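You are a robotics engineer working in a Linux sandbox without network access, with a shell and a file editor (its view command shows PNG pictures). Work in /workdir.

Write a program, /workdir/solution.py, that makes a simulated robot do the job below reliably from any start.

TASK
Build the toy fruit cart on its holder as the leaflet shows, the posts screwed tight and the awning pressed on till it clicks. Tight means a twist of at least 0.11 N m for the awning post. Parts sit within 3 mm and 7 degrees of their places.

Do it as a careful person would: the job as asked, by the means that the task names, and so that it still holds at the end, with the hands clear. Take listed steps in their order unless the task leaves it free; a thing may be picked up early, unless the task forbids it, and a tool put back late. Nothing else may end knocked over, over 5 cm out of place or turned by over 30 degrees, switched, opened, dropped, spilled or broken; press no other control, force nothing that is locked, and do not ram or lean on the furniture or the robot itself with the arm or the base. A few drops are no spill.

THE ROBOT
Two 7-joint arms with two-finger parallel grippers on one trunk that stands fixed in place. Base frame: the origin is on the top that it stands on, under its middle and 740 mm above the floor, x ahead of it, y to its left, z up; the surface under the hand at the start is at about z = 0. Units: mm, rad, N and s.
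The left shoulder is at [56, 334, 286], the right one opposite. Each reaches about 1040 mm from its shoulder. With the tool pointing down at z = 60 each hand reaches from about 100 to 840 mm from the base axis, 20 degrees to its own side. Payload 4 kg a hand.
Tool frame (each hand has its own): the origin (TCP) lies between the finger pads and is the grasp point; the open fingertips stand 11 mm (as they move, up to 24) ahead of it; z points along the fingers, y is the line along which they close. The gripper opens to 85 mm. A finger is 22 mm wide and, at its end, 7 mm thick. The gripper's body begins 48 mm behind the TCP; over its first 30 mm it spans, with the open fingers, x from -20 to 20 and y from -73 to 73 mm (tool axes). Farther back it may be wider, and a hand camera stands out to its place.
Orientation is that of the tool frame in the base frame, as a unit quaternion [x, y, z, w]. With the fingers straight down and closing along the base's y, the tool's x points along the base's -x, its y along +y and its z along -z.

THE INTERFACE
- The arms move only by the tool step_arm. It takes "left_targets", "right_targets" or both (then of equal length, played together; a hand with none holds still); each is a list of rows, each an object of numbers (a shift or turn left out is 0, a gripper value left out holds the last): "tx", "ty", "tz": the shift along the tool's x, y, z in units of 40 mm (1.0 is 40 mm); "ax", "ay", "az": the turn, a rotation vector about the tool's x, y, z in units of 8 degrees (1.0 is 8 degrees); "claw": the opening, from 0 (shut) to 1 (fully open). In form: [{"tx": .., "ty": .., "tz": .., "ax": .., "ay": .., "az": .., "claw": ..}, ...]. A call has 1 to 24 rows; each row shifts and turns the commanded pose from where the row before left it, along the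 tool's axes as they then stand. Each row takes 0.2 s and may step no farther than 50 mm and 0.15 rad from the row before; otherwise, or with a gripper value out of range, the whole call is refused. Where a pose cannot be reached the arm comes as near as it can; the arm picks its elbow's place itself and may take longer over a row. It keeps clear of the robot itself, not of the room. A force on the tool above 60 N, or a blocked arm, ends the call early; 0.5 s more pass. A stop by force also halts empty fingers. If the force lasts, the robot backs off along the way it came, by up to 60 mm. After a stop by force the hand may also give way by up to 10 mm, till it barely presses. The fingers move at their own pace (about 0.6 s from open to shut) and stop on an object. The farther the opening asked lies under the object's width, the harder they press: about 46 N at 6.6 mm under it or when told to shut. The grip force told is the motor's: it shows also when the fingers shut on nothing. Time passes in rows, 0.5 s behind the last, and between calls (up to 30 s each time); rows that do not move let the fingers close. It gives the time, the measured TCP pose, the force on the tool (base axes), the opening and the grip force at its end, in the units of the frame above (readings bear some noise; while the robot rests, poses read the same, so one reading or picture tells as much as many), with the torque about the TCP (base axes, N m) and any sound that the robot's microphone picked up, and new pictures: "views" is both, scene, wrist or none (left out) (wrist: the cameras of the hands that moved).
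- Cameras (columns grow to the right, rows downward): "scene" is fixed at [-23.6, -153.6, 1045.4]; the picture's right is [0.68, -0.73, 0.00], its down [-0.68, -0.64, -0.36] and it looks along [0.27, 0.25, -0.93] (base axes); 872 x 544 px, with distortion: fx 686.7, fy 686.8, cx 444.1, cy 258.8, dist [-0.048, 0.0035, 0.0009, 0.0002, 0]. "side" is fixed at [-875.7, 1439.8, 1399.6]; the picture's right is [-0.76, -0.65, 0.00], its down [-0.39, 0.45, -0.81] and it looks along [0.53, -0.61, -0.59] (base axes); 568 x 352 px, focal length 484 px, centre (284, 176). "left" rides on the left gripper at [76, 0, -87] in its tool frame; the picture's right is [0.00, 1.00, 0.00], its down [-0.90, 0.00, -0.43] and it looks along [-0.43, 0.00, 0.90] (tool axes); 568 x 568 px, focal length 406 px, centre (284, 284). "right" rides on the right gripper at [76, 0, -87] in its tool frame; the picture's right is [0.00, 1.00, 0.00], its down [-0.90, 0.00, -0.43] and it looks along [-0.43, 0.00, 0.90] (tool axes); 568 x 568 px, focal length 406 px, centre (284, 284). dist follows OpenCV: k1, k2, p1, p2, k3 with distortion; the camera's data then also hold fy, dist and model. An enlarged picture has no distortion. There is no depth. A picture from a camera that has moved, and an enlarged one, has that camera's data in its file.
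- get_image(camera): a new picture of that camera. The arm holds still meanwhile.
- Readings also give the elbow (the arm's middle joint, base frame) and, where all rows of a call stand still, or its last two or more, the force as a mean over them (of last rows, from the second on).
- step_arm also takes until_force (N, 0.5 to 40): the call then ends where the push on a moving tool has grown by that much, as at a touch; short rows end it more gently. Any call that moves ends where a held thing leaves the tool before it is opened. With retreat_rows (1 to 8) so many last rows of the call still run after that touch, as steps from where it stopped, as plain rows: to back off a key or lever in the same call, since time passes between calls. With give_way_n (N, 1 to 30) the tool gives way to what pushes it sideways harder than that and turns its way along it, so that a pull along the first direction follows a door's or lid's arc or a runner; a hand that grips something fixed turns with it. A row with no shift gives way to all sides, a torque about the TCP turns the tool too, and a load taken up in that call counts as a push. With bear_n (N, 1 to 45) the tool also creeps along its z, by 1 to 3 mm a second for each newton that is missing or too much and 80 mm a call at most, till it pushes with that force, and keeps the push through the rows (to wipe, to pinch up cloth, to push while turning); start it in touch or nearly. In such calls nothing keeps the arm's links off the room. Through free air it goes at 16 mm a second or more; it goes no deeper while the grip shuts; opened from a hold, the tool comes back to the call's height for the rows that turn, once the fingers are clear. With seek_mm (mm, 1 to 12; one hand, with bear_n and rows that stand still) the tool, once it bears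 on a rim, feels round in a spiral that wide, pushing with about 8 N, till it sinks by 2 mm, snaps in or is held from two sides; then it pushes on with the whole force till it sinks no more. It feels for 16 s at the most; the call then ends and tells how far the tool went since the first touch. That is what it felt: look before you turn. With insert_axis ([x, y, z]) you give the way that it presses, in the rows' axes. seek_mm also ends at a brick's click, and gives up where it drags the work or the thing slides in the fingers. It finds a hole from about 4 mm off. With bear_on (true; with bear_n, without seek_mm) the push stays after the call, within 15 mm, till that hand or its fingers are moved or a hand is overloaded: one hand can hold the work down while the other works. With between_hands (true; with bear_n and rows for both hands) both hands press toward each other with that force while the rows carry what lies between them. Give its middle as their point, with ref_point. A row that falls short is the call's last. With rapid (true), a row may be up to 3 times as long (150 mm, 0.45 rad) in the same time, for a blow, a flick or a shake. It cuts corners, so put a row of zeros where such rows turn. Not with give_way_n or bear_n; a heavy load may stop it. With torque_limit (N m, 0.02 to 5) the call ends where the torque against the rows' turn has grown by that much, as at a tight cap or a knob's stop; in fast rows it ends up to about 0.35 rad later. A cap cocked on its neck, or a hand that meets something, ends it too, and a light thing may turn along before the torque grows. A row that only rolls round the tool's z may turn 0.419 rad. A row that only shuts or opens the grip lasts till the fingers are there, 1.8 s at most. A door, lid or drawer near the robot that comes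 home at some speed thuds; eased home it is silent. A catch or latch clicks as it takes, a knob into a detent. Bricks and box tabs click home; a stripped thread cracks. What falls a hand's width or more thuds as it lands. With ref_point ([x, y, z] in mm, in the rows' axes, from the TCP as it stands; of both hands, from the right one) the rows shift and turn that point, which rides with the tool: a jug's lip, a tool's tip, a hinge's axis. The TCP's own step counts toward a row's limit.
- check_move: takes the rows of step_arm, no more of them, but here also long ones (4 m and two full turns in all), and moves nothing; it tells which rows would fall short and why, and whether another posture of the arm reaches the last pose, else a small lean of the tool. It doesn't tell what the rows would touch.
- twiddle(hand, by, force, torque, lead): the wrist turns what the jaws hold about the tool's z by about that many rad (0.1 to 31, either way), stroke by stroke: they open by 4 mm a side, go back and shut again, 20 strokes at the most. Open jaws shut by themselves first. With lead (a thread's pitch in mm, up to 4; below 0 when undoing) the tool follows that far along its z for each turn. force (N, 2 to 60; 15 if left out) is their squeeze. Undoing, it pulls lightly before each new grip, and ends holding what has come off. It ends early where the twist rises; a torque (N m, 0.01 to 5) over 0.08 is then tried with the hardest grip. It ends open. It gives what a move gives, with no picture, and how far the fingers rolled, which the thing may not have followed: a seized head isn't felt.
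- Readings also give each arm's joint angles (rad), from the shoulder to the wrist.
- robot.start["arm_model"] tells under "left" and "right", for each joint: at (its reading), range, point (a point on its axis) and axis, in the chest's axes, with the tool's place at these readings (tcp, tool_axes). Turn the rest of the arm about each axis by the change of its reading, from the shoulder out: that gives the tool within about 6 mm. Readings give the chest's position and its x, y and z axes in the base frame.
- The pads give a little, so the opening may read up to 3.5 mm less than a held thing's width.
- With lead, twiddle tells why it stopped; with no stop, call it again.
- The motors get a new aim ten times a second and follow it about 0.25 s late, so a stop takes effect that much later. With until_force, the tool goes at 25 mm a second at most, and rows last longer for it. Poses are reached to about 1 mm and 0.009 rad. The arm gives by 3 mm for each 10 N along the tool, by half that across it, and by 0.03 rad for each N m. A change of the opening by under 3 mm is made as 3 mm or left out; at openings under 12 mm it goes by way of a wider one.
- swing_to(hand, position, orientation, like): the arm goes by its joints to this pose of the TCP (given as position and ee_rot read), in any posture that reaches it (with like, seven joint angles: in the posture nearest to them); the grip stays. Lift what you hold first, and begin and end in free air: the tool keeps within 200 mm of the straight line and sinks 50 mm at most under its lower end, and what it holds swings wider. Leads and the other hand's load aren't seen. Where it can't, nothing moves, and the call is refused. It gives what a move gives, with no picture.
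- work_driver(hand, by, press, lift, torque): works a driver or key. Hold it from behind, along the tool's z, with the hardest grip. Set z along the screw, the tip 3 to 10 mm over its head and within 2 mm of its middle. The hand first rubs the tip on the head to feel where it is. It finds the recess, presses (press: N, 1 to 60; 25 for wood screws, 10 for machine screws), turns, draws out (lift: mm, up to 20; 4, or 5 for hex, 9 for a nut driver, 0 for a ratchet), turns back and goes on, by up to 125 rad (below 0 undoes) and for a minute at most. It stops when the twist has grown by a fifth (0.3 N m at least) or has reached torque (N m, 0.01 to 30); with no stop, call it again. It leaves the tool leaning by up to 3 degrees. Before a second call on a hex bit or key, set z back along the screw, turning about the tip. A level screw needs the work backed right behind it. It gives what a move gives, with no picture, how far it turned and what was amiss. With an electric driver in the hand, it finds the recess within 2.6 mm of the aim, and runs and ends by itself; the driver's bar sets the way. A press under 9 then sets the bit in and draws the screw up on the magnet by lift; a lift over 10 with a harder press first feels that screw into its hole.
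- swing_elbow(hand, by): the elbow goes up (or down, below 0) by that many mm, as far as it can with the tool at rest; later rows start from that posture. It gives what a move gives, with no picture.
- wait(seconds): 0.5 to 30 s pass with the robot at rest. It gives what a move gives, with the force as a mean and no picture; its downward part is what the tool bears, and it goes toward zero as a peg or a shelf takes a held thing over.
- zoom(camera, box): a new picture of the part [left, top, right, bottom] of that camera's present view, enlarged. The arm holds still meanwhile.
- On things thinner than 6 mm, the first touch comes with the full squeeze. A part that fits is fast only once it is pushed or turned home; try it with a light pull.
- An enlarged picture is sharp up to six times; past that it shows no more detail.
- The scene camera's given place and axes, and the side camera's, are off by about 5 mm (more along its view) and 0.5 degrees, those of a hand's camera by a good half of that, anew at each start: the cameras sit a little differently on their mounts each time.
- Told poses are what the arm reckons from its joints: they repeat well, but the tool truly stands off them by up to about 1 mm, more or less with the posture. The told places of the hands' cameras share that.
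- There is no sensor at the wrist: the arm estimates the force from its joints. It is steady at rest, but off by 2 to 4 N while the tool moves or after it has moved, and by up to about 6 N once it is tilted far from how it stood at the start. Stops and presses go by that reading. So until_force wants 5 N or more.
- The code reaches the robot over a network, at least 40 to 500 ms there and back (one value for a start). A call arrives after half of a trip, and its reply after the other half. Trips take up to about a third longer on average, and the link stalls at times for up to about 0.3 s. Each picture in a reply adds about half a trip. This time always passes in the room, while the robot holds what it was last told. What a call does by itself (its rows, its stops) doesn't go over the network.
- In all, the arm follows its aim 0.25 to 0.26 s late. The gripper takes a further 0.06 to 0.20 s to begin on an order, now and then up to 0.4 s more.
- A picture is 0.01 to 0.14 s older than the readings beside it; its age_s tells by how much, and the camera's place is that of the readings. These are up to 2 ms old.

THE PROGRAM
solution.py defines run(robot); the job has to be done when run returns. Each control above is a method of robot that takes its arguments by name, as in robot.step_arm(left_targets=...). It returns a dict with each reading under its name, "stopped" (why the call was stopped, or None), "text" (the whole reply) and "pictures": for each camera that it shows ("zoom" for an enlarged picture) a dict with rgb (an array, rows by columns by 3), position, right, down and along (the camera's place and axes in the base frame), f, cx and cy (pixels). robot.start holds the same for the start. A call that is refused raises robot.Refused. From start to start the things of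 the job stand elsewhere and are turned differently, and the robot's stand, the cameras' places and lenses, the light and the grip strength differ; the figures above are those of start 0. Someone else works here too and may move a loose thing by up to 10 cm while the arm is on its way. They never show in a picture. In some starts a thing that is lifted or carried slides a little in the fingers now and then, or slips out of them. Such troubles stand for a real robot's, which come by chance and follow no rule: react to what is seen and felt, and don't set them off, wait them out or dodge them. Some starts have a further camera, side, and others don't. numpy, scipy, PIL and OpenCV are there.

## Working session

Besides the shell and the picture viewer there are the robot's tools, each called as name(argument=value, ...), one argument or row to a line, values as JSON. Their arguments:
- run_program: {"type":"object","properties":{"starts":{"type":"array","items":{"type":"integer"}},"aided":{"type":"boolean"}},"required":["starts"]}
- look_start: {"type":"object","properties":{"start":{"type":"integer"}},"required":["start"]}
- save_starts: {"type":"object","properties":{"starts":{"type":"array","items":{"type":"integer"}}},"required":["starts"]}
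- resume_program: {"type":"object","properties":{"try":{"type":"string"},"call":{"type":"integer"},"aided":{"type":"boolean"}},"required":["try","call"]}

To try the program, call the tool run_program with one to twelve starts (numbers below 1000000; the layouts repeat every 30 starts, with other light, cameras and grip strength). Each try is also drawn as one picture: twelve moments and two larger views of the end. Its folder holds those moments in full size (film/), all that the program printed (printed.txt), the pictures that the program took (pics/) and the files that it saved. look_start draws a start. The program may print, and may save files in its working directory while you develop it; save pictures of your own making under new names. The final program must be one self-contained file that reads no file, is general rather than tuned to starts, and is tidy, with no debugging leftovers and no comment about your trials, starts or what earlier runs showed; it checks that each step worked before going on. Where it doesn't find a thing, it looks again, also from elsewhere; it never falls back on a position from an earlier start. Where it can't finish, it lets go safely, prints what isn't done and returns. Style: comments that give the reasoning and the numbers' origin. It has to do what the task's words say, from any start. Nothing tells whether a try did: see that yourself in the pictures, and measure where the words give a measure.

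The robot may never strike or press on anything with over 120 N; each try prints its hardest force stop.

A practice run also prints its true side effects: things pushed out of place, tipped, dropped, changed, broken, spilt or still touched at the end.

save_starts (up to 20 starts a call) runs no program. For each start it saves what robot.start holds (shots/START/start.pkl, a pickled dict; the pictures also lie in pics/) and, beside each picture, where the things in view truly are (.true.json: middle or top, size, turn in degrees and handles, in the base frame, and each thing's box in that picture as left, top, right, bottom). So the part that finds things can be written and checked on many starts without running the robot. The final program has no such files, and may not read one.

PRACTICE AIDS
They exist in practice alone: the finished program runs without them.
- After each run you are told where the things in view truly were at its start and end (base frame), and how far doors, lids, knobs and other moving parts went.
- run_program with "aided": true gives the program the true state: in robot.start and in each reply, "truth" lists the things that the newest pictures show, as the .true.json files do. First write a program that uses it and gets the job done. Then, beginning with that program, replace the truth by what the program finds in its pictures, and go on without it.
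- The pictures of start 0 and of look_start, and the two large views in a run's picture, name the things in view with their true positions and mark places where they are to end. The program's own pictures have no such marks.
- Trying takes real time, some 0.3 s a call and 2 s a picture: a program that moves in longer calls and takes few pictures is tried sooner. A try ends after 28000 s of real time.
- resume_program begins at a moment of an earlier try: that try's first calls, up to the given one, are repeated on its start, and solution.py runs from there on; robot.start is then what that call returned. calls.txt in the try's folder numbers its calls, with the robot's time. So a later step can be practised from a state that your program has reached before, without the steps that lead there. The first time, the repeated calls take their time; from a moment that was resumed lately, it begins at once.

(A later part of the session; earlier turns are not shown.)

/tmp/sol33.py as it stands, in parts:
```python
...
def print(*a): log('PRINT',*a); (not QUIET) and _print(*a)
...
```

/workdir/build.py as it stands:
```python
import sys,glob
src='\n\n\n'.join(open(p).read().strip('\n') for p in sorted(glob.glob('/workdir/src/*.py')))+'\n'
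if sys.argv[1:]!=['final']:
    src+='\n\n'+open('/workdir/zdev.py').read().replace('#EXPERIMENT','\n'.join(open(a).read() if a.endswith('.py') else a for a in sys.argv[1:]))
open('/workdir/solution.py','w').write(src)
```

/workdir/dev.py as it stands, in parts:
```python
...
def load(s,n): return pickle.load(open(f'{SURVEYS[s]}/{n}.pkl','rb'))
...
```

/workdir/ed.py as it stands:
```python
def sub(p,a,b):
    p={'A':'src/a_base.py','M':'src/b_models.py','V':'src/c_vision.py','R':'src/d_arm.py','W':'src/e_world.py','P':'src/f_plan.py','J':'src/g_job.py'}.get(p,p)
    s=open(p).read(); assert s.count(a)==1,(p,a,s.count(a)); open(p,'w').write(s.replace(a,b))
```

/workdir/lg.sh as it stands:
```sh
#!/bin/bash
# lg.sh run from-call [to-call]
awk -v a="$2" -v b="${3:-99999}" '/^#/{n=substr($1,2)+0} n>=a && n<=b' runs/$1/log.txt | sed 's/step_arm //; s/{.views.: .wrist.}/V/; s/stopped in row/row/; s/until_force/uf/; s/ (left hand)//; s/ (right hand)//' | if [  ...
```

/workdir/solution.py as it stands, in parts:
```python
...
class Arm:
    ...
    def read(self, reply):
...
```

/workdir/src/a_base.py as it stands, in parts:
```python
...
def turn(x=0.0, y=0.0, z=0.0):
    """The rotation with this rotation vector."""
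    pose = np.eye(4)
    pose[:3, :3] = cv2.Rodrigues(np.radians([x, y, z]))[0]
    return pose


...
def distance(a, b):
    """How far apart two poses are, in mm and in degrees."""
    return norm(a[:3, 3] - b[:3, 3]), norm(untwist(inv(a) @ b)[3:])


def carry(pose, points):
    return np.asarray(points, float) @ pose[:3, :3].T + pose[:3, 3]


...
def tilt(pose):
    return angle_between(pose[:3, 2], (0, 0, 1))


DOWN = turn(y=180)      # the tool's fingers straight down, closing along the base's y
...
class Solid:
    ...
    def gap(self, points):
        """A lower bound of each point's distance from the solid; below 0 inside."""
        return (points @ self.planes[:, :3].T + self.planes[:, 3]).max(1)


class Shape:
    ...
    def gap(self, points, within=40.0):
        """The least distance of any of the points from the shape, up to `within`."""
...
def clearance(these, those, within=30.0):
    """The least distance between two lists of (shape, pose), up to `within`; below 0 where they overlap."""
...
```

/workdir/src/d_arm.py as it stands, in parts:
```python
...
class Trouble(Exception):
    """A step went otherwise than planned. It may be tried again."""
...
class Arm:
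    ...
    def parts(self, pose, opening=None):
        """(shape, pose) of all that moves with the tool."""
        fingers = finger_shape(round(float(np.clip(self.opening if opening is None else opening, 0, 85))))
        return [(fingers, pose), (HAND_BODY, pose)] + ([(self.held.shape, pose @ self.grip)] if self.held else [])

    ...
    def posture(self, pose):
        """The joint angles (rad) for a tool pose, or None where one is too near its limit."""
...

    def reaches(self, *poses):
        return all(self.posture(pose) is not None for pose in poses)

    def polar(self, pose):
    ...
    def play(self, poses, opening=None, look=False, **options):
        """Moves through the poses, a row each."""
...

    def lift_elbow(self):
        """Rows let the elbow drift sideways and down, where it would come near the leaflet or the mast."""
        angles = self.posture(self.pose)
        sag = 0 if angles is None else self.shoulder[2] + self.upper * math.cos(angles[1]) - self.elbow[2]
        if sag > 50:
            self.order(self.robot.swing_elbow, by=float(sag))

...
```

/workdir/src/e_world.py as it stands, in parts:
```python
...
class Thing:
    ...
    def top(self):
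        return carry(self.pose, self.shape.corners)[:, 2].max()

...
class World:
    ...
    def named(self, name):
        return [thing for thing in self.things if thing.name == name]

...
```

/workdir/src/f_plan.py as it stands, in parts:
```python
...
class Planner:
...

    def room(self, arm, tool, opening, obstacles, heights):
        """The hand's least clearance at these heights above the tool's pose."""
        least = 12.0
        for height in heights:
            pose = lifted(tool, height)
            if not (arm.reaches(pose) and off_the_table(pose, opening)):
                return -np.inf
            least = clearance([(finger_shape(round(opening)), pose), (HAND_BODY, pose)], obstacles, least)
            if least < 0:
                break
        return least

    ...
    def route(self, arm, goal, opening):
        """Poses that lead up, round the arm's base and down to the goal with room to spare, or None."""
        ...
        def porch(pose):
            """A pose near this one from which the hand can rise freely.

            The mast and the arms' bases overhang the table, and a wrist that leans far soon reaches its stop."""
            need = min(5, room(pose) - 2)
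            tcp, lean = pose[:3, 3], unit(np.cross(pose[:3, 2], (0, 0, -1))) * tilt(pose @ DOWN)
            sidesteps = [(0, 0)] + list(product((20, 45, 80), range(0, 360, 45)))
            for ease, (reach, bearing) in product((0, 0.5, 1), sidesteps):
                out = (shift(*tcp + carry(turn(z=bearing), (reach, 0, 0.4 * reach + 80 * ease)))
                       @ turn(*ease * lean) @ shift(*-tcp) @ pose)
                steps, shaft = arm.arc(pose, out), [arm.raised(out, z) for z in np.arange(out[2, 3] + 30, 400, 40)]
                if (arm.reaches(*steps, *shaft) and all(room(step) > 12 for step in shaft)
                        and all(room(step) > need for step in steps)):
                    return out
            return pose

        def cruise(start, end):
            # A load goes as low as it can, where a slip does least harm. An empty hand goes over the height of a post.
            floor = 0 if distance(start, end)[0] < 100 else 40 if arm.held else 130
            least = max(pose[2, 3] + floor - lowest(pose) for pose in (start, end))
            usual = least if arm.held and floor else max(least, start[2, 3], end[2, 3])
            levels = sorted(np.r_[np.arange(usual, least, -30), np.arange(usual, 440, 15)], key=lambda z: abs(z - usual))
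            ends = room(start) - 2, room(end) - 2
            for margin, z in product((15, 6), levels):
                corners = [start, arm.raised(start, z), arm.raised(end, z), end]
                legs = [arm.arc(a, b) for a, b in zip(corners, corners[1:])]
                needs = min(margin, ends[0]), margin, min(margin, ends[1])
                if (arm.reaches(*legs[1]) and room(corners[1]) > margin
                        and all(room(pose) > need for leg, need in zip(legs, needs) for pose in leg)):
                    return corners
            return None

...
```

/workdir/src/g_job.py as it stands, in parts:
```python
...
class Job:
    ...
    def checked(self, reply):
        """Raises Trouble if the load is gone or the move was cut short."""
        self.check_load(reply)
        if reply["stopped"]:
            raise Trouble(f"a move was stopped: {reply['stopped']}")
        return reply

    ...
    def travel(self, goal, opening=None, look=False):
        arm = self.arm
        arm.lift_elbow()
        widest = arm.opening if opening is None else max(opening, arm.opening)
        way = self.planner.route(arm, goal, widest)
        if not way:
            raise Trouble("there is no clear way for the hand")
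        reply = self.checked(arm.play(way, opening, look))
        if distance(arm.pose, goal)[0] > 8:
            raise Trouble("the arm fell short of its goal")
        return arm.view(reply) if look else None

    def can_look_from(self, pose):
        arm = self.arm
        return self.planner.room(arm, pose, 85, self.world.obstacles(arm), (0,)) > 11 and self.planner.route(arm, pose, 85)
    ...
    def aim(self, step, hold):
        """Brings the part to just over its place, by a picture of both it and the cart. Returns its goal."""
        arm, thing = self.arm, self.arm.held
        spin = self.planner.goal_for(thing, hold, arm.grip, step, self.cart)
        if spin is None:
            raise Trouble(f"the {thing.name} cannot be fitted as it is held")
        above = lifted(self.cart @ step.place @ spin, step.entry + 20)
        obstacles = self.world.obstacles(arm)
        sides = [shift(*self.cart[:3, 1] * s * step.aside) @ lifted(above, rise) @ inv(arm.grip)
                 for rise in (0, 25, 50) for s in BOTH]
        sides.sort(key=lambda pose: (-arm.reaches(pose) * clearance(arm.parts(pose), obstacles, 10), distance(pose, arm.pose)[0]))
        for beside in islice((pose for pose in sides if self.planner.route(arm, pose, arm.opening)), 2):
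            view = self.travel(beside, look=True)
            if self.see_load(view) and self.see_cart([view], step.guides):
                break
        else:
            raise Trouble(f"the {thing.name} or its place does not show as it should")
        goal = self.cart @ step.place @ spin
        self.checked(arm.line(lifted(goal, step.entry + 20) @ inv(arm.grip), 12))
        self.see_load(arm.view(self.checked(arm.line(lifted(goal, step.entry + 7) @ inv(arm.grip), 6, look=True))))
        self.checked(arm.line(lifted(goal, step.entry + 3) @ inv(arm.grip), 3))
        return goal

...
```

```bash
cd /workdir && for r in 040_start212 038_start230 038_start220 041_start253 040_start237; do grep "^stock" runs/$r/log.txt | head -1| cut -c1-80; done; W=130 ./lg.sh 040_start212 194 200 | head -20; python3 - <<'E'
import pickle,numpy as np
for run,i in (('040_start212',198),('038_start230',133),('038_start220',155),('041_start253',0)):
    r=pickle.load(open(f'/workdir/runs/{run}/rec.pkl','rb'))[i][2]
    print(run,r['left_elbow'],r['right_elbow'],r['left_position'],r['right_position'],r['left_joint angles'],r['right_joint angles'])
E
```

```text
stock [ -60. -560.] [730. 660.] leaflet[614.5 128.5 0.0 y-87.5 t0.0] awning[563.
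stock [ -70. -550.] [730. 660.] leaflet[614.7 158.5 0.0 y-90.1 t0.0] awning[599.
stock [-100. -510.] [690. 710.] leaflet[565.0 208.3 0.0 y-91.1 t0.0] awning[518.
stock [-160. -550.] [630. 670.] leaflet[516.0 154.7 0.0 y-92.0 t0.0] awning[449.
stock [-150. -460.] [640. 750.] leaflet[518.7 270.1 0.0 y-89.8 t0.0] awning[497.
#194 right n1  t=728 [329.4 -333.1 51.1 y-136.4 t44.5] w30.4 F[-0.7  1.1  0.6]  
#195 right n7 {'uf': 10} t=730 [328.6 -333.1 24.6 y-136.9 t44.3] w30.4 F[0.5 2.  0.5]  
#196 right n1  t=732 [328.7 -333.0 25.1 y-136.9 t44.3] w15.6 F[0.1 1.8 0.9]  
#197 right n5  t=734 [328.6 -333.1 42.3 y-137.0 t44.1] w15.6 F[ 1.1  1.3 -0.4]  
== set_down 
#198 right n23 V t=739 [342.0 -313.5 112.1 y-46.4 t47.9] w15.6 F[ 1.1 -0.5  0.2]  
   see_load post [331.2 -301.2 19.4 y-46.5 t0.7] d[-1.08 -0.53 -0.29 -0.16 -0.1  -0.63] share 1.00 score 35.94 fit98
   swung post [331.3 -301.5 20.6 y-46.4 t0.7] d[-0.45 -0.61 -1.4  -0.07 -0.03 -0.65] share 1.00 score 41.96 fit99
#199 right n11 {'uf': 6} t=743 [342.1 -311.1 89.7 y-47.1 t47.7] w15.6 F[-1.  -1.6  2.3]  
#200 right n1  t=744 [342.1 -311.1 89.6 y-47.0 t47.6] w25.4 F[-1.  -1.6  2.2]  
040_start212 [27.8, 345.1, 704.8] [273.2, -651.2, 454.9] [488.6, 239.0, 790.7] [342.0, -313.5, 112.1] [0.284, -0.084, 0.058, 0.789, 0.021, 1.386, -0.009] [-0.962, 1.169, -1.147, 1.77, 0.363, 1.346, 2.002]
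038_start230 [30.2, 338.0, 705.0] [205.1, -523.1, 631.0] [489.0, 239.0, 790.4] [329.4, -343.9, 95.5] [0.098, -0.072, -0.075, 0.77, -0.038, 1.4, 0.023] [-0.888, 0.623, -1.168, 2.34, 0.906, 0.756, 1.899]
038_start220 [29.2, 342.0, 705.0] [270.0, -464.0, 624.9] [488.4, 238.8, 791.0] [278.7, -191.5, 157.6] [0.201, -0.077, 0.002, 0.777, -0.01, 1.395, 0.009] [-0.522, 0.648, -1.567, 2.271, 0.777, 1.026, 1.709]
041_start253 [230.0, 294.1, 669.0] [215.2, -547.1, 610.9] [452.5, 82.0, 291.2] [436.7, -323.8, 292.4] [0.244, 0.433, -0.489, 1.41, 0.204, 1.347, 2.402] [-0.906, 0.702, -1.625, 1.672, 0.7, 1.527, 2.368]
```

```bash
cd /workdir && cat ed.py && python3 - <<'E'
from ed import sub
sub('R','''    def reaches(self, *poses):
        return all(self.posture(pose) is not None for pose in poses)
''','''    def forearm(self, pose):
        """Points along the forearm from the wrist to the elbow, or None for a tool pose out of reach."""
        angles = self.posture(pose)
        if angles is None:
            return None
        bearing, slope = np.degrees([-self.side * angles[0], angles[1]])
        elbow = self.shoulder + carry(turn(z=bearing) @ turn(y=slope), (0, 0, self.upper))
        return np.linspace(carry(pose, (0, 0, -self.hand)), elbow, 9)
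''')
sub('R','''    def lift_elbow(self):
        """Rows let the elbow drift sideways and down, where it would come near the leaflet or the mast."""
        angles = self.posture(self.pose)
        sag = 0 if angles is None else self.shoulder[2] + self.upper * math.cos(angles[1]) - self.elbow[2]
        if sag > 50:
''','''    def lift_elbow(self, slack=50):
        """Rows let the elbow drift sideways and down, where it would come near the leaflet, a wall or the mast."""
        forearm = self.forearm(self.pose)
        sag = 0 if forearm is None else forearm[-1, 2] - self.elbow[2]
        if sag > slack:
''')
sub('P','''    def room(self, arm, tool, opening, obstacles, heights):''','''    def reaches(self, arm, *poses):
        """Are the poses in reach? Behind a leaning hand the forearm, 100 mm thick, comes as low as the leaflet's top."""
        def clear(forearm):
            return forearm is not None and all(leaflet.shape.gap(carry(inv(leaflet.pose), forearm), 70) > 60
                                               for leaflet in self.world.named("leaflet"))

        return all(clear(arm.forearm(pose)) for pose in poses)

    def room(self, arm, tool, opening, obstacles, heights):''')
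sub('P','if not (arm.reaches(pose) and off_the_table','if not (self.reaches(arm, pose) and off_the_table')
sub('P','if (arm.reaches(*steps, *shaft) and','if (self.reaches(arm, *steps, *shaft) and')
sub('P','if (arm.reaches(*legs[1]) and','if (self.reaches(arm, *legs[1]) and')
sub('J','''        sides.sort(key=lambda pose: (-arm.reaches(pose) * clearance(arm.parts(pose), obstacles, 10), distance(pose, arm.pose)[0]))
        for beside in islice((pose for pose in sides if self.planner.route(arm, pose, arm.opening)), 2):
''','''        sides.sort(key=lambda pose: (-clearance(arm.parts(pose), obstacles, 10), distance(pose, arm.pose)[0]))
        usable = (pose for pose in sides if self.planner.reaches(arm, pose) and self.planner.route(arm, pose, arm.opening))
        for beside in islice(usable, 2):
''')
sub('J','''        arm = self.arm
        arm.lift_elbow()
        widest = arm.opening if opening is None else max(opening, arm.opening)
        way = self.planner.route(arm, goal, widest)
        if not way:
            raise Trouble("there is no clear way for the hand")
        reply = self.checked(arm.play(way, opening, look))
''','''        arm = self.arm
        arm.lift_elbow()
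        widest = arm.opening if opening is None else max(opening, arm.opening)
        way = self.planner.route(arm, goal, widest)
        if not way:
            raise Trouble("there is no clear way for the hand")
        # The elbow drifts most while the hand leans far, so that such a way is gone piece by piece.
        while len(way) > 8 and max(tilt(pose @ DOWN) for pose in way) > 30:
            self.checked(arm.play(way[:8], opening))
            arm.lift_elbow(15)
            way = way[8:]
        reply = self.checked(arm.play(way, opening, look))
''')
E
grep -n "\.reaches(" src/*.py | cut -c1-150; grep -c swing_elbow runs/040_*/log.txt | head -12; grep swing_elbow runs/040_start212/log.txt | head -5 | cut -c1-220
```

```text
def sub(p,a,b):
    p={'A':'src/a_base.py','M':'src/b_models.py','V':'src/c_vision.py','R':'src/d_arm.py','W':'src/e_world.py','P':'src/f_plan.py','J':'src/g_job.py'}.get(p,p)
    s=open(p).read(); assert s.count(a)==1,(p,a,s.count(a)); open(p,'w').write(s.replace(a,b))
src/f_plan.py:137:            if not (self.reaches(arm, pose) and off_the_table(pose, opening)):
src/f_plan.py:216:                if (self.reaches(arm, *steps, *shaft) and all(room(step) > 12 for step in shaft)
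src/f_plan.py:232:                if (self.reaches(arm, *legs[1]) and room(corners[1]) > margin
src/g_job.py:382:        usable = (pose for pose in sides if self.planner.reaches(arm, pose) and self.planner.route(arm, pose, arm.opening))
runs/040_start210/log.txt:2
runs/040_start212/log.txt:2
runs/040_start214/log.txt:2
runs/040_start215/log.txt:0
runs/040_start216/log.txt:3
runs/040_start218/log.txt:1
runs/040_start219/log.txt:1
runs/040_start221/log.txt:1
runs/040_start223/log.txt:5
runs/040_start237/log.txt:1
#203 swing_elbow right n0 {'by': 124.08263535560519} t=751 [342.4 -311.2 155.6 y-47.1 t47.8] w25.7 F[-0.8 -3.8  1.3] M[ 0.35 -0.1  -0.43]  
#287 swing_elbow right n0 {'by': 50.10542840438552} t=1098 [344.1 -12.4 123.4 y90.2 t0.6] w48.8 F[-0.7 -0.4 -0.7] M[-0.09 -0.04 -0.13]  
```

```bash
cd /workdir && cat src/c_vision.py
```

```text
# ---------------------------------------------------------------- pictures

# How each colour looks beside the table's brown: ln(red / green), ln(blue / green) and
# ln(brightness), then the spread of the two ratios and that of the brightness.
COLOURS = {"table": (0.0, 0.0, -0.1, 0.045, 0.45), "tan": (0.01, -0.16, -0.07, 0.045, 0.4),
           "card": (0.11, -0.27, -0.1, 0.07, 0.45), "grey": (-0.2, 0.22, -0.15, 0.045, 0.3),
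           "white": (-0.16, 0.14, 0.5, 0.045, 0.25), "cream": (-0.08, -0.03, 0.4, 0.045, 0.25),
           "black": (-0.08, 0.09, -1.3, 0.08, 0.35), "blue": (-0.5, 0.66, -0.1, 0.15, 0.55),
           "red": (0.9, 0.08, -0.35, 0.19, 0.55), "yellow": (0.03, -0.95, -0.05, 0.2, 0.55),
           "purple": (0.28, 0.8, -0.3, 0.14, 0.55), "green": (-0.8, -0.55, -0.4, 0.18, 0.55),
           "orange": (0.35, -0.5, 0.0, 0.09, 0.4)}
MIXED_PAINTS = {"steel": ("grey", "white", "cream"), "spokes": ("yellow", "red", "orange"),
                "crate": ("card", "tan"), "card": ("card", "tan"), "wood": ("table", "tan"),
                "print": ("white", "grey")}
# What else a paint may look like: with the light full on it, and in the shade.
GLARE = {"cream": ("white",)}
SHADE = {"cream": ("tan",), "tan": ("table",), "crate": ("table",), "white": ("grey",)}


@lru_cache(maxsize=None)
def colours_of(paint, glare=False, shade=False):
    """1 for each of COLOURS that the paint may show."""
    shown = MIXED_PAINTS.get(paint, (paint,)) + GLARE.get(paint, ()) * glare + SHADE.get(paint, ()) * shade
    return np.array([colour in shown for colour in COLOURS], np.float32)


class View:
    """A picture with its pinhole camera. `masks` are (shape, pose) of what rides in front of it."""

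    def __init__(self, picture, camera, masks=()):
        rgb = np.asarray(picture["rgb"])
        self.f, self.centre = picture["f"], np.array([picture["cx"], picture["cy"]])
        if "dist" in picture:
            cx, cy = self.centre - 0.5
            lens = np.array([[self.f, 0, cx], [0, picture.get("fy", self.f), cy], [0, 0, 1]])
            plain = np.array([[self.f, 0, cx], [0, self.f, cy], [0, 0, 1]])
            rgb = cv2.undistort(rgb, lens, np.asarray(picture["dist"], float), None, plain)
        self.rgb = cv2.GaussianBlur(rgb.astype(np.float32), (0, 0), 0.8)
        self.size = np.array(rgb.shape[1::-1])
        self.camera, self.masks, self.beside = camera, list(masks), {}
        self.table = self.table_colour()

    def table_colour(self):
        """The table is the one large brown thing before the robot, and serves as the white card."""
        pixels = self.sample(self.rgb, self.grid) + 1
        red, blue = pixels[..., 0] / pixels[..., 1], pixels[..., 2] / pixels[..., 1]
        ahead = np.all(np.abs(self.on_level(self.grid, 0) - (300, 0, 0)) < (350, 520, 1), axis=-1)
        brown = ahead & (red > 1.1) & (red < 1.4) & (blue > 0.68) & (blue < 0.9)
        return np.median(pixels[brown], 0) if brown.mean() > 0.03 else np.array([140.0, 117.0, 96.0])

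    def shares(self, rgb):
        """How far each pixel belongs to each of COLOURS, along a new last axis."""
        relative = (rgb / self.table).astype(np.float32)
        red, green, blue = np.moveaxis(np.log(relative + 0.05), -1, 0)[..., None]
        light = np.log(relative.mean(-1, keepdims=True) + 0.01)
        a, b, level, spread, light_spread = np.array(list(COLOURS.values()), np.float32).T
        burnt = (rgb[..., :1] > 250) & (rgb[..., 1:2] < 250)      # an overexposed red may truly be any higher
        red = np.where(burnt, np.maximum(red, green + a), red)
        off = ((red - green - a) ** 2 + (blue - green - b) ** 2) / spread ** 2 + ((light - level) / light_spread) ** 2
        likely = (1 + off / 8) ** -6 * (0.1 / spread) ** 2
        return likely / (likely.sum(-1, keepdims=True) + 3e-4)

    @cached_property
    def grid(self):
        """Every third pixel's place; the searches work at this size."""
        return np.stack(np.meshgrid(*[np.arange(1.5, length, 3) for length in self.size]), -1)

    @cached_property
    def grid_shares(self):
        return self.shares(self.sample(self.rgb, self.grid))

    def free(self, things):
        """1 for the grid's pixels that neither the masks nor these (shape, pose) cover, else 0."""
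        free = np.ones(self.grid.shape[:2], np.float32)
        for shape, pose in self.masks + list(things):
            key = id(shape), pose.tobytes()
            if key not in self.beside:
                far, _ = cast_all([(shape, pose)], self.camera[:3, 3], self.rays(self.grid.reshape(-1, 2)), 1.5)
                self.beside[key] = np.isinf(far).reshape(free.shape)
            free *= self.beside[key]
        return free

    def project(self, points):
        local = carry(inv(self.camera), points)
        return self.centre + self.f * local[..., :2] / np.maximum(local[..., 2:], 1.0)

    def inside(self, pixels, border=0.0):
        return np.all((pixels > border) & (pixels < self.size - border), axis=-1)

    def rays(self, pixels):
        flat = (np.asarray(pixels, float) - self.centre) / self.f
        return unit(np.concatenate([flat, np.ones_like(flat[..., :1])], -1)) @ self.camera[:3, :3].T

    def on_level(self, pixels, z):
        rays, eye = self.rays(pixels), self.camera[:3, 3]
        return eye + rays * (z - eye[2]) / np.minimum(rays[..., 2:], -1e-3)

    def mm_per_pixel(self, points):
        return norm(points - self.camera[:3, 3], axis=-1) / self.f

    @staticmethod
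    def sample(image, pixels):
        """Values at pixel places (the first pixel's middle is at 0.5, 0.5); 0 outside."""
        at = np.clip(pixels - 0.5, -9, 9999).astype(np.float32)
        return cv2.remap(image, at[..., 0], at[..., 1], cv2.INTER_LINEAR)


def cast_all(things, eye, rays, swell=0.0):
    """Distance and paint of the first of some (shape, pose) that each ray meets."""
    far, paint = np.full(len(rays), np.inf), np.full(len(rays), "", "U8")
    for shape, pose in things:
        length, _, met = shape.cast(carry(inv(pose), eye), rays @ pose[:3, :3], swell)
        first = length < far
        far[first], paint[first] = length[first], met[first]
    return far, paint


# ---------------------------------------------------------------- measuring a thing by its edges

def visible_edges(shape, pose, view, others=()):
    """The model's edge points that the view should show.

    Two rays pass each point, a hair to either side. The edge shows where nothing lies before it
    and the rays meet different paints or different faces. Returns the points (in the shape's
    frame), the edges' normals in the picture, and the paints behind and ahead of each normal."""
    eye = carry(inv(pose), view.camera[:3, 3])
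    points, along, face_a, face_b = np.split(shape.edges, 4, axis=1)
    sight = points - eye
    front_a, front_b = (face_a * sight).sum(1) < 0, (face_b * sight).sum(1) < 0
    keep = (front_a != front_b) | ((face_a * face_b).sum(1) < 0.85)
    keep &= view.inside(view.project(carry(pose, points)), 6)
    slant = norm(np.cross(unit(sight), along), axis=1)
    keep &= slant > 0.2                                             # an edge seen end-on has no normal
    points, along, sight, slant = points[keep], along[keep], sight[keep], slant[keep]
    far, aside = norm(sight, axis=1), unit(np.cross(sight, along))
    rays = [unit(sight + side * 0.15 * aside) for side in (-1, 1)]
    (far_a, face_a, paint_a), (far_b, face_b, paint_b) = [shape.cast(eye, ray) for ray in rays]
    far_a, far_b = np.minimum(far_a, 1e4), np.minimum(far_b, 1e4)
    step = np.abs(((rays[0] * far_a[:, None] - rays[1] * far_b[:, None]) * face_a).sum(1))
    keep = (paint_a != paint_b) | ((paint_a != "") & (((face_a * face_b).sum(1) < 0.85) | (step > 1.0)))
    keep &= (np.maximum(far_a, far_b) > far - 0.5) & (np.abs(np.minimum(far_a, far_b) - far) < 3.2 / slant)
    points, aside, along, far, paint_a, paint_b = [v[keep] for v in (points, aside, along, far, paint_a, paint_b)]

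    # Other things hide some of the points, and lend their paint to the background of others.
    world, eye = carry(pose, points), view.camera[:3, 3]
    rays = unit(world - eye)
    hidden = cast_all(view.masks, eye, rays, 1.5)[0] < far
    if others:
        hidden |= cast_all(others, eye, rays, 0.6)[0] < far - 2.5
        behind = cast_all(others, eye, rays)[1]
        paint_a, paint_b = np.where(paint_a == "", behind, paint_a), np.where(paint_b == "", behind, paint_b)
    pixels = view.project(world)
    tangent = unit(view.project(carry(pose, points + 0.1 * along)) - pixels)
    normal = tangent[:, ::-1] * (1, -1)
    normal *= np.sign(((view.project(carry(pose, points + 0.1 * aside)) - pixels) * normal).sum(1))[:, None]
    return [v[~hidden] for v in (points, normal, paint_a, paint_b)]


class Edges:
    """A model's edges, each paired with the best edge across it in the picture, within `reach` mm.

    An edge in the picture is a peak of the colour's slope. It is the better the more the colours
    to its sides are the expected paints, and the nearer it lies."""

    def __init__(self, shape, pose, view, others, reach):
        self.view = view
        self.points, self.normal, paint_a, paint_b = visible_edges(shape, pose, view, others)
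        self.outline = paint_a != paint_b
        world = carry(pose, self.points)
        self.scale, self.found = view.mm_per_pixel(world), view.project(world)
        self.expected, self.weight = self.found, np.zeros(len(world))
        if not len(world):
            return
        reach = max(reach / np.median(self.scale), 2.0)
        steps = np.arange(-math.ceil(reach) - 2.5, math.ceil(reach) + 3, 0.5)
        rgb = view.sample(view.rgb, self.found[:, None] + steps[:, None] * self.normal[:, None])
        slope = norm(rgb[:, 5:-3] - rgb[:, 3:-5], axis=2)
        shares = view.shares(rgb)

        def like(paints, other):
            """How like these paints the colours are; where there is none, how unlike the other side's."""
            own, rest = [np.einsum("nlc,nc->nl", shares, np.array([colours_of(name, True, shade) for name in names]))
                         for names, shade in ((paints, True), (other, False))]
            return np.where(paints[:, None] == "", 1 - rest, own)

        behind, ahead = like(paint_a, paint_b)[:, :-8], like(paint_b, paint_a)[:, 8:]
        worth = (slope / (slope + 6) * (0.15 + 0.85 * behind) * (0.15 + 0.85 * ahead))[:, 1:-1]
        worth *= (slope[:, 1:-1] >= slope[:, :-2]) & (slope[:, 1:-1] > slope[:, 2:])
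        rows, best = np.arange(len(world)), (worth * np.exp(-0.5 * (steps[5:-5] / reach) ** 2)).argmax(1)
        before, peak, after = [slope[rows, best + k] for k in range(3)]
        fine = np.clip(0.25 * (after - before) / np.maximum(2 * peak - before - after, 1e-3), -0.25, 0.25)
        self.found = self.found + (steps[5 + best] + fine)[:, None] * self.normal
        self.worth = (worth * np.where(self.outline, 1.0, 0.5)[:, None]).astype(np.float32)
        self.weight = self.worth[rows, best]

    def votes(self, place, trials):
        """How well the picture supports each row of `trials`, where place(row) is the model's pose."""
        if not len(self.points):
            return 0.0
        slopes = [((self.view.project(carry(place(0.1 * step), self.points)) - self.expected) * self.normal).sum(1) / 0.1
                  for step in np.eye(6)]
        slack = max(1, round(2 / np.median(self.scale)))        # a millimetre, in the half pixels of `worth`
        worth = cv2.blur(cv2.dilate(self.worth, np.ones((1, 2 * slack + 1))), (2 * slack + 1, 1))
        worth[:, [0, -1]] = 0
        columns = np.clip(2 * trials @ slopes + worth.shape[1] / 2, 0, worth.shape[1] - 1).astype(int)
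        return worth[np.arange(len(worth)), columns].sum(1)

    def misses(self, pose):
        """By how many mm each edge of the model at this pose misses its partner."""
        return ((self.view.project(carry(pose, self.points)) - self.found) * self.normal).sum(1) * self.scale

    def borne_out(self, pose):
        """For each edge of the outline: does the picture show it?"""
        near = np.abs(self.misses(pose)) < np.maximum(0.7, 1.3 * self.scale)
        return (near & (self.weight > 0.2))[self.outline]

    def closeness(self, pose):
        return self.weight * np.exp(-(self.misses(pose) / np.maximum(0.4, 0.7 * self.scale)) ** 2)


def least_squares(residuals, weights, tolerance, sigma, start):
    """Gauss-Newton with a Cauchy loss of this tolerance and a prior of these sigmas about zero."""
    x = np.array(start, float)
    for _ in range(4):
        error = residuals(x)
        slopes = np.stack([(residuals(x + 0.01 * step) - error) / 0.01 for step in np.eye(len(x))], 1)
        weighted = slopes.T * weights / (1 + (error / tolerance) ** 2)
        information = weighted @ slopes + np.diag(np.asarray(sigma, float) ** -2)
        x -= np.linalg.solve(information, weighted @ error + x / np.square(sigma))
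    return x


def edge_weights(sets):
    """Neighbouring edges err alike, so that a view counts as 40 edges that are good to 0.6 pixels, or 0.25 mm."""
    return np.concatenate([edges.weight * 40 / max(edges.weight.sum(), 40) / np.maximum(0.25, 0.6 * edges.scale) ** 2
                           for edges in sets])


class Fit(NamedTuple):
    pose: np.ndarray
    count: int          # of the outline's points, that the pictures bear out
    share: float        # the same, as a share of those that should show
    score: float        # how many edges of any kind match, and how closely: tells rival poses apart


def measure(shape, pose, views, others, sigma, reaches, axes=None):
    """Fits a pose to the views.

    `sigma` tells how far the pose may be off, as shifts and turns in `axes` (else the base's axes,
    at the thing's middle). `reaches` are the search widths of the rounds. Where the first is wide, an
    edge is easily taken for its neighbour; so the three loosest ways to move are first tried out in full."""
    axes = shift(*carry(pose, shape.middle)) if axes is None else axes
    relative, x = inv(axes) @ pose, np.zeros(6)

    def place(x):
        return axes @ twist(x) @ relative

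    for number, reach in enumerate(reaches):
        sets = [Edges(shape, place(x), view, others, reach) for view in views]
        if sum(edges.outline.sum() for edges in sets) < 15:
            return Fit(pose, 0, 0.0, 0.0)
        if number == 0 and reach > 4:
            loosest = np.argsort(np.multiply(sigma, np.repeat([1, math.radians(shape.radius / 2)], 3)))[3:]
            trials = np.zeros((21 ** 3, 6))
            trials[:, loosest] = list(product(np.linspace(-1.3, 1.3, 21), repeat=3))
            likely = np.exp(-0.05 * np.square(trials).sum(1))
            x = sigma * trials[np.argmax(likely * sum(edges.votes(place, sigma * trials) for edges in sets))]
        else:
            x = least_squares(lambda x: np.concatenate([edges.misses(place(x)) for edges in sets]),
                              edge_weights(sets), max(0.3, reach / 3), sigma, x)
    shown = np.concatenate([edges.borne_out(place(x)) for edges in sets])
    return Fit(place(x), shown.sum(), shown.mean(), sum(edges.closeness(place(x)).sum() for edges in sets))


def calibrate(shape, pose, views, others):
    """Finds how a hand's camera truly sits, from views of one thing on the table from several sides and heights.

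    The mount's error turns with the hand while the thing stays, which tells the two apart.
    Corrects the views' cameras. Returns the correction, in the camera's axes, and the thing's pose."""
    told, x = [view.camera for view in views], np.zeros(12)

    def arrange(x):
        for view, camera in zip(views, told):
            view.camera = camera @ twist(x[:6])
        return pose @ twist(x[6:])

    def misses(x):
        place = arrange(x)
        return np.concatenate([edges.misses(place) for edges in sets])

    # At first each view finds the thing by itself, as they do not agree yet.
    places = [measure(shape, pose, [view], others, (14, 14, 10, 0.3, 0.3, 1), (22, 3, 1.5, 1)).pose for view in views]
    for reach in (3, 2, 1):
        sets = [Edges(shape, place, view, others, reach) for view, place in zip(views, places)]
        for tolerance in (reach, reach / 3):
            x = least_squares(misses, edge_weights(sets), tolerance, (3, 3, 5, 0.3, 0.3, 0.3, 20, 20, 0.1, 0.03, 0.03, 10), x)
        places = [arrange(x)] * len(views)
    return twist(x[:6]), arrange(x)


def lettering(view, pose):
    """How much fine white print shows on the holder's plate at -x, where it should say "< HANDLE"."""
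    plate = np.stack(np.meshgrid(np.arange(-95, -42, 0.5), np.arange(-19, 19, 0.5), [4.0]), -1)[:, :, 0]
    pale = view.sample(view.rgb, view.project(carry(pose, plate))).min(-1)
    return cv2.morphologyEx(pale, cv2.MORPH_TOPHAT, np.ones((9, 9))).mean()


# ---------------------------------------------------------------- searching the table

def resting(shape, attitude=turn()):
    """The pose in which a shape rests on the table, turned like this, its middle over the origin."""
    return shift(*-carry(attitude, shape.middle)[:2], -bottom(shape, attitude)) @ attitude


def probes(shape, pose):
    """Points just under the painted skin with their paints, and points on the table round its foot."""
    step = max(2.0, shape.radius / 25)
    line = np.arange(-shape.radius - 7 * step, shape.radius + 7 * step, step)
    grid = np.stack(np.meshgrid(line, line, [0.0]), -1).reshape(-1, 3)
    middle, pick = carry(pose, shape.middle), np.random.default_rng(0).permutation
    inner, paints, foot = [], [], []
    for way, count in (((0.6, 0, 1), 20), ((-0.6, 0, 1), 20), ((0, 0.6, 1), 20), ((0, -0.6, 1), 20), ((0, 0, 1), 50)):
        eye = middle + 1e4 * np.array(way)
        rays = unit(grid + middle - eye)
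        far, paint = cast_all([(shape, pose)], eye, rays)
        hit = pick(np.flatnonzero(~np.isin(paint, ("", "steel", "crate"))))
        points = eye + rays[hit] * (far[hit, None] + 1.5)
        inner.append(points[:count])
        paints.append(paint[hit[:count]])
        foot.append(points[points[:, 2] < 50])
    beside = cKDTree(grid[np.isfinite(far), :2]).query(grid[:, :2])[0] > 2.5 * step
    close = cKDTree(np.vstack(foot)[:, :2]).query(grid[:, :2])[0] < 5 * step
    return np.vstack(inner), np.concatenate(paints), pick(grid[beside & close])[:60]


class Search:
    """Rates places for a shape in one resting pose: its paints should show on it and not around it."""

    def __init__(self, shape, rest, views, frees):
        self.rest, self.views, self.frees = rest, views, frees
        self.inner, self.paints, self.outer = probes(shape, rest)
        corners = carry(rest, shape.corners)
        self.extremes = 0.75 * corners[(corners @ np.array([(1, 1, 0), (1, -1, 0), (-1, 1, 0), (-1, -1, 0)]).T).argmax(0)]
        names, counts = np.unique(self.paints, return_counts=True)
        self.main = names[counts.argmax()]
        self.maps = [{name: cv2.GaussianBlur(view.grid_shares @ colours_of(name) * free, (0, 0), 0.7) for name in names}
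                     for view, free in zip(views, frees)]

    @staticmethod
    def spread(points, places):
        """The points as they would lie for each row of x, y, yaw."""
        cos, sin = np.cos(np.radians(places[:, 2:])), np.sin(np.radians(places[:, 2:]))
        x, y, z = points.T
        return np.stack([places[:, :1] + cos * x - sin * y, places[:, 1:2] + sin * x + cos * y, z + 0 * cos], -1)

    def rate(self, places):
        """A rating up to 1 for each view and each place."""
        world, ratings = self.spread(np.vstack([self.inner, self.outer]), places), []
        for view, maps, free in zip(self.views, self.maps, self.frees):
            inner, outer = np.split(view.project(world) / 3, [len(self.inner)], axis=1)
            right = sum(view.sample(image, inner[:, self.paints == name]).sum(1) for name, image in maps.items())
            wrong = view.sample(free, inner).sum(1) - right
            ratings.append((right - 0.7 * wrong) / len(self.inner) - 0.7 * view.sample(maps[self.main], outer).mean(1))
        return np.array(ratings)

    def total(self, places):
        """A view in which something unknown stands before the thing must not outvote the others."""
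        return np.maximum(self.rate(places), 0).sum(0)

    def best(self, allowed, count, yaws, cell):
        """The best few poses with their ratings, among those whose every point allowed(points) lets through."""
        level = self.inner[:, 2].mean()
        seeds = np.vstack([view.on_level(view.grid[maps[self.main] > 0.5], level)
                           for view, maps in zip(self.views, self.maps)])
        cells = np.unique((seeds[allowed(seeds), :2] / cell).round(), axis=0)
        cells = np.unique(np.vstack([cells + step for step in ((0, 0), (1, 0), (-1, 0), (0, 1), (0, -1))]), axis=0)
        places = np.vstack([np.c_[cells * cell, np.full(len(cells), yaw)] for yaw in yaws])
        places = places[allowed(self.spread(self.extremes, places)).all(1)]
        if not len(places):
            return []
        total = np.concatenate([self.total(rows) for rows in np.array_split(places, 1 + len(places) // 2000)])
        moves, found = np.array(list(product(range(-2, 3), repeat=3))), []
        while len(found) < count and total.max() > 0.1:
            place = places[total.argmax()]
            total[norm(places[:, :2] - place[:2], axis=1) < 2.5 * cell] = 0
            for fine in (0.4, 0.15):
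                rows = place + moves * fine * (cell, cell, 15)
                place = rows[self.total(rows).argmax()]
            found.append((shift(*place[:2]) @ turn(z=place[2]) @ self.rest, self.rate(place[None])[:, 0]))
        return found


# ---------------------------------------------------------------- searching for what has fallen

def sphere(count):
    """So many evenly spread directions."""
    k = np.arange(count)
    z, around = 1 - (2 * k + 1) / count, k * math.pi * (3 - math.sqrt(5))
    return np.c_[np.sqrt(1 - z * z) * np.cos(around), np.sqrt(1 - z * z) * np.sin(around), z]


WAYS = sphere(150)


@lru_cache(maxsize=None)
def silhouettes(shape):
    """The shape from each of WAYS: 40 points on it, their paints, and 40 points just beside it; about its middle."""
    step, random = shape.radius / 26, np.random.default_rng(0)
    grid = step * np.array(list(product(range(-32, 33), range(-32, 33), [0])))
    points, paints = [], []
    for way in WAYS:
        eye = 1e4 * way
        rays = unit(Rotation.align_vectors([way], [(0, 0, 1)])[0].apply(grid) - eye)
        far, _, paint = shape.cast(eye + shape.middle, rays)
        hit = np.flatnonzero(np.isfinite(far))
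        gap, nearest = cKDTree(grid[hit]).query(grid)
        on = random.choice(hit[paint[hit] != "steel"], 40)
        beside = random.choice(np.flatnonzero((gap > 1.2 * step + 0.5) & (gap < 2.5 * step + 2)), 40)
        both = np.r_[on, beside]
        points.append(eye + rays[both] * far[hit[nearest[both]], None])
        paints.append(paint[on])
    return np.array(points, np.float32), np.array(paints)


class Tumbled:
    """Looks for a thing that lies any way up, on anything, in pictures from several sides."""

    def __init__(self, shape, views, others):
        self.shape, self.views, self.others = shape, views, others
        self.points, paints = silhouettes(shape)
        names, index = np.unique(paints, return_inverse=True)
        self.layers = np.c_[index.reshape(paints.shape), np.full(paints.shape, len(names))]
        colours = np.max([colours_of(name, True) for name in names], 0)
        self.maps, self.depths, self.evidence = [], [], []
        for view in views:
            # A known thing may hide this one, or may be what shows its colours: such pixels have no say.
            eye, rays, size = view.camera[:3, 3], view.rays(view.grid.reshape(-1, 2)), view.grid.shape[:2]
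            far, paint = cast_all(others + view.masks, eye, rays, 1.0)
            kinds, index = np.unique(paint, return_inverse=True)
            alike = np.array([colours @ colours_of(kind, True) > 0 for kind in kinds])[index].reshape(size)
            own = cv2.dilate(alike.astype(np.uint8), np.ones((3, 3))) == 0
            shares = cv2.morphologyEx(view.grid_shares, cv2.MORPH_CLOSE, np.ones((3, 3)))     # paints over lettering
            shown = np.minimum(shares @ colours, 1) * own
            on = [(np.minimum(shares @ colours_of(name, True), 1) + np.minimum(shares @ colours, 1))
                  * np.where(own, 1, 0.6) - 1 for name in names]
            self.maps.append(np.stack([cv2.GaussianBlur(np.float32(image), (0, 0), 0.7) for image in on + [-shown]], -1))
            self.depths.append(far.reshape(size))
            self.evidence.append(shown)

    def lookup(self, number, points):
        """The grid's row and column at which a view shows the points, and whether it can."""
        view = self.views[number]
        pixels = view.project(points)
        column, row = np.moveaxis(np.clip(pixels / 3, 0, np.array(view.grid.shape[1::-1]) - 1).astype(int), -1, 0)
        bare = norm(points - view.camera[:3, 3], axis=-1) < self.depths[number][row, column] + 4
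        return row, column, view.inside(pixels) & bare

    def lump(self, near):
        """The middle of the thickest lump of space within 160 mm of `near` that shows the thing's colours, or None."""
        line = np.arange(-160, 161, 4)
        cells = np.stack(np.meshgrid(near[0] + line, near[1] + line, np.arange(2, 190, 4)), -1).reshape(-1, 3)
        votes = 0
        for number, shown in enumerate(self.evidence):
            row, column, open_view = self.lookup(number, cells)
            votes += (2 * shown[row, column] - 1) * open_view
        lump = cells[votes > 1.3]
        if len(lump) < 10:
            return None
        tree, some = cKDTree(lump), lump[::1 + len(lump) // 500]
        middle = some[tree.query_ball_point(some, 20, return_length=True).argmax()]
        for _ in range(3):
            middle = lump[tree.query_ball_point(middle, 1.2 * self.shape.radius)].mean(0)
        return middle

    def rate(self, turns, places):
        """For each turn and place of the middle: its paints should show on it, and not beside it."""
        total = 0
        for number, view in enumerate(self.views):
            way = (np.einsum("nij,ni->nj", turns, view.camera[:3, 3] - places) @ WAYS.T).argmax(1)
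            row, column, open_view = self.lookup(number, self.points[way] @ turns.swapaxes(1, 2) + places[:, None])
            total += 2 * (self.maps[number][row, column, self.layers[way]] * open_view).mean(1)
        return total / len(self.views)

    def anyhow(self, middle):
        """Fits in any attitude. Many guesses climb side by side, by ever smaller random steps, and the worse ones
        drop out. The edges then decide between the last few and their mirror images."""
        shape, random = self.shape, np.random.default_rng(0)
        hull = shape.corners[ConvexHull(shape.corners).vertices] - shape.middle
        turns = Rotation.random(6000, random_state=0).as_matrix()
        places = np.tile(middle, (6000, 1))
        worth = self.rate(turns, places)
        for count, size in ((200, 1), (150, 0.8), (100, 0.65), (70, 0.5), (50, 0.4), (35, 0.3), (25, 0.2), (15, 0.15), (10, 0.1)):
            best = np.repeat(np.argsort(-worth)[:count], 50)
            steps = size * random.normal(size=(len(best), 6)) * (np.arange(len(best)) % 50 > 0)[:, None]
            turns = Rotation.from_rotvec(0.25 * steps[:, :3]).as_matrix() @ turns[best]
            places = places[best] + (2 + shape.radius / 10) * steps[:, 3:]
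            places[:, 2] = np.maximum(places[:, 2], -(turns[:, 2] @ hull.T).min(1))
            worth = self.rate(turns, places)
            best = 50 * np.arange(count) + worth.reshape(count, 50).argmax(1)
            turns, places, worth = turns[best], places[best], worth[best]
        poses = []
        for k in np.argsort(-worth):
            pose = shift(*places[k])
            pose[:3, :3] = turns[k]
            if len(poses) < 3 and all(distance(pose, other)[1] > 15 for other in poses):
                poses.append(pose)
        poses += [poses[0] @ flip for flip in (turn(x=180), turn(y=180), turn(z=180), turn(z=90))]
        return [measure(shape, pose @ shift(*-shape.middle), self.views, self.others, (4, 4, 4, 6, 6, 6), (4, 3, 2, 1))
                for pose in poses]

    def flat(self, middle, attitude):
        """Fits that rest on the table in this attitude: these are found even if half of the thing lies in the shade."""
        rest, spots = resting(self.shape, attitude), middle[:2] + list(product(range(-24, 25, 4), repeat=2))
        places = np.c_[spots, np.full(len(spots), carry(rest, self.shape.middle)[2])]
        options = []
        for yaw in range(0, 360, 12):
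            worth = self.rate(np.tile((turn(z=yaw) @ rest)[:3, :3], (len(places), 1, 1)), places)
            options.append((worth.max(), shift(*spots[worth.argmax()]) @ turn(z=yaw) @ rest))
        return [measure(self.shape, pose, self.views, self.others, (8, 8, 1, 2, 2, 10), (12, 3, 2, 1))
                for _, pose in sorted(options, key=lambda option: -option[0])[:3]]

    def fits(self, near, attitudes):
        middle = self.lump(near)
        if middle is None:
            return []
        return self.anyhow(middle) + [fit for attitude in attitudes for fit in self.flat(middle, attitude)]
```

```bash
cd /workdir && python3 build.py final && awk 'length>120{print FILENAME":"FNR": "length}' src/*.py; python3 - <<'E'
import ast,re,collections
s=open('/workdir/solution.py').read(); t=ast.parse(s)
defs=[]
for n in ast.walk(t):
    if isinstance(n,(ast.FunctionDef,ast.ClassDef)): defs.append(n.name)
    if isinstance(n,ast.Assign):
        for x in ast.walk(n):
            if isinstance(x,ast.Name) and isinstance(x.ctx,ast.Store): defs.append(x.id)
            if isinstance(x,ast.Attribute) and isinstance(x.ctx,ast.Store): defs.append(x.attr)
    if isinstance(n,(ast.Import,ast.ImportFrom)): defs+=[a.asname or a.name for a in n.names]
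used=collections.Counter([n.id for n in ast.walk(t) if isinstance(n,ast.Name) and isinstance(n.ctx,ast.Load)]+[n.attr for n in ast.walk(t) if isinstance(n,ast.Attribute) and isinstance(n.ctx,ast.Load)])
print('unused',sorted({d for d in defs if not used[d]}))
for f in ast.walk(t):
    if isinstance(f,ast.FunctionDef):
        loads={n.id for n in ast.walk(f) if isinstance(n,ast.Name) and isinstance(n.ctx,ast.Load)}
        st={n.id for n in ast.walk(f) if isinstance(n,ast.Name) and isinstance(n.ctx,ast.Store)}|{a.arg for a in f.args.args}
        u=st-loads-{'_','self'}
        if u: print(f.name,u)
E
head -3 solution.py; wc solution.py
```

```text
src/c_vision.py:200: 121
src/c_vision.py:296: 126
src/c_vision.py:343: 122
src/c_vision.py:446: 121
src/c_vision.py:492: 130
src/e_world.py:110: 123
src/e_world.py:114: 125
src/f_plan.py:125: 121
src/f_plan.py:156: 121
src/f_plan.py:226: 121
src/g_job.py:83: 123
src/g_job.py:171: 123
src/g_job.py:382: 123
src/g_job.py:513: 121
unused ['_', '__init__', 'run']
import math
from functools import cached_property, lru_cache
from itertools import cycle, islice, product
  2051  13278 106548 solution.py
```

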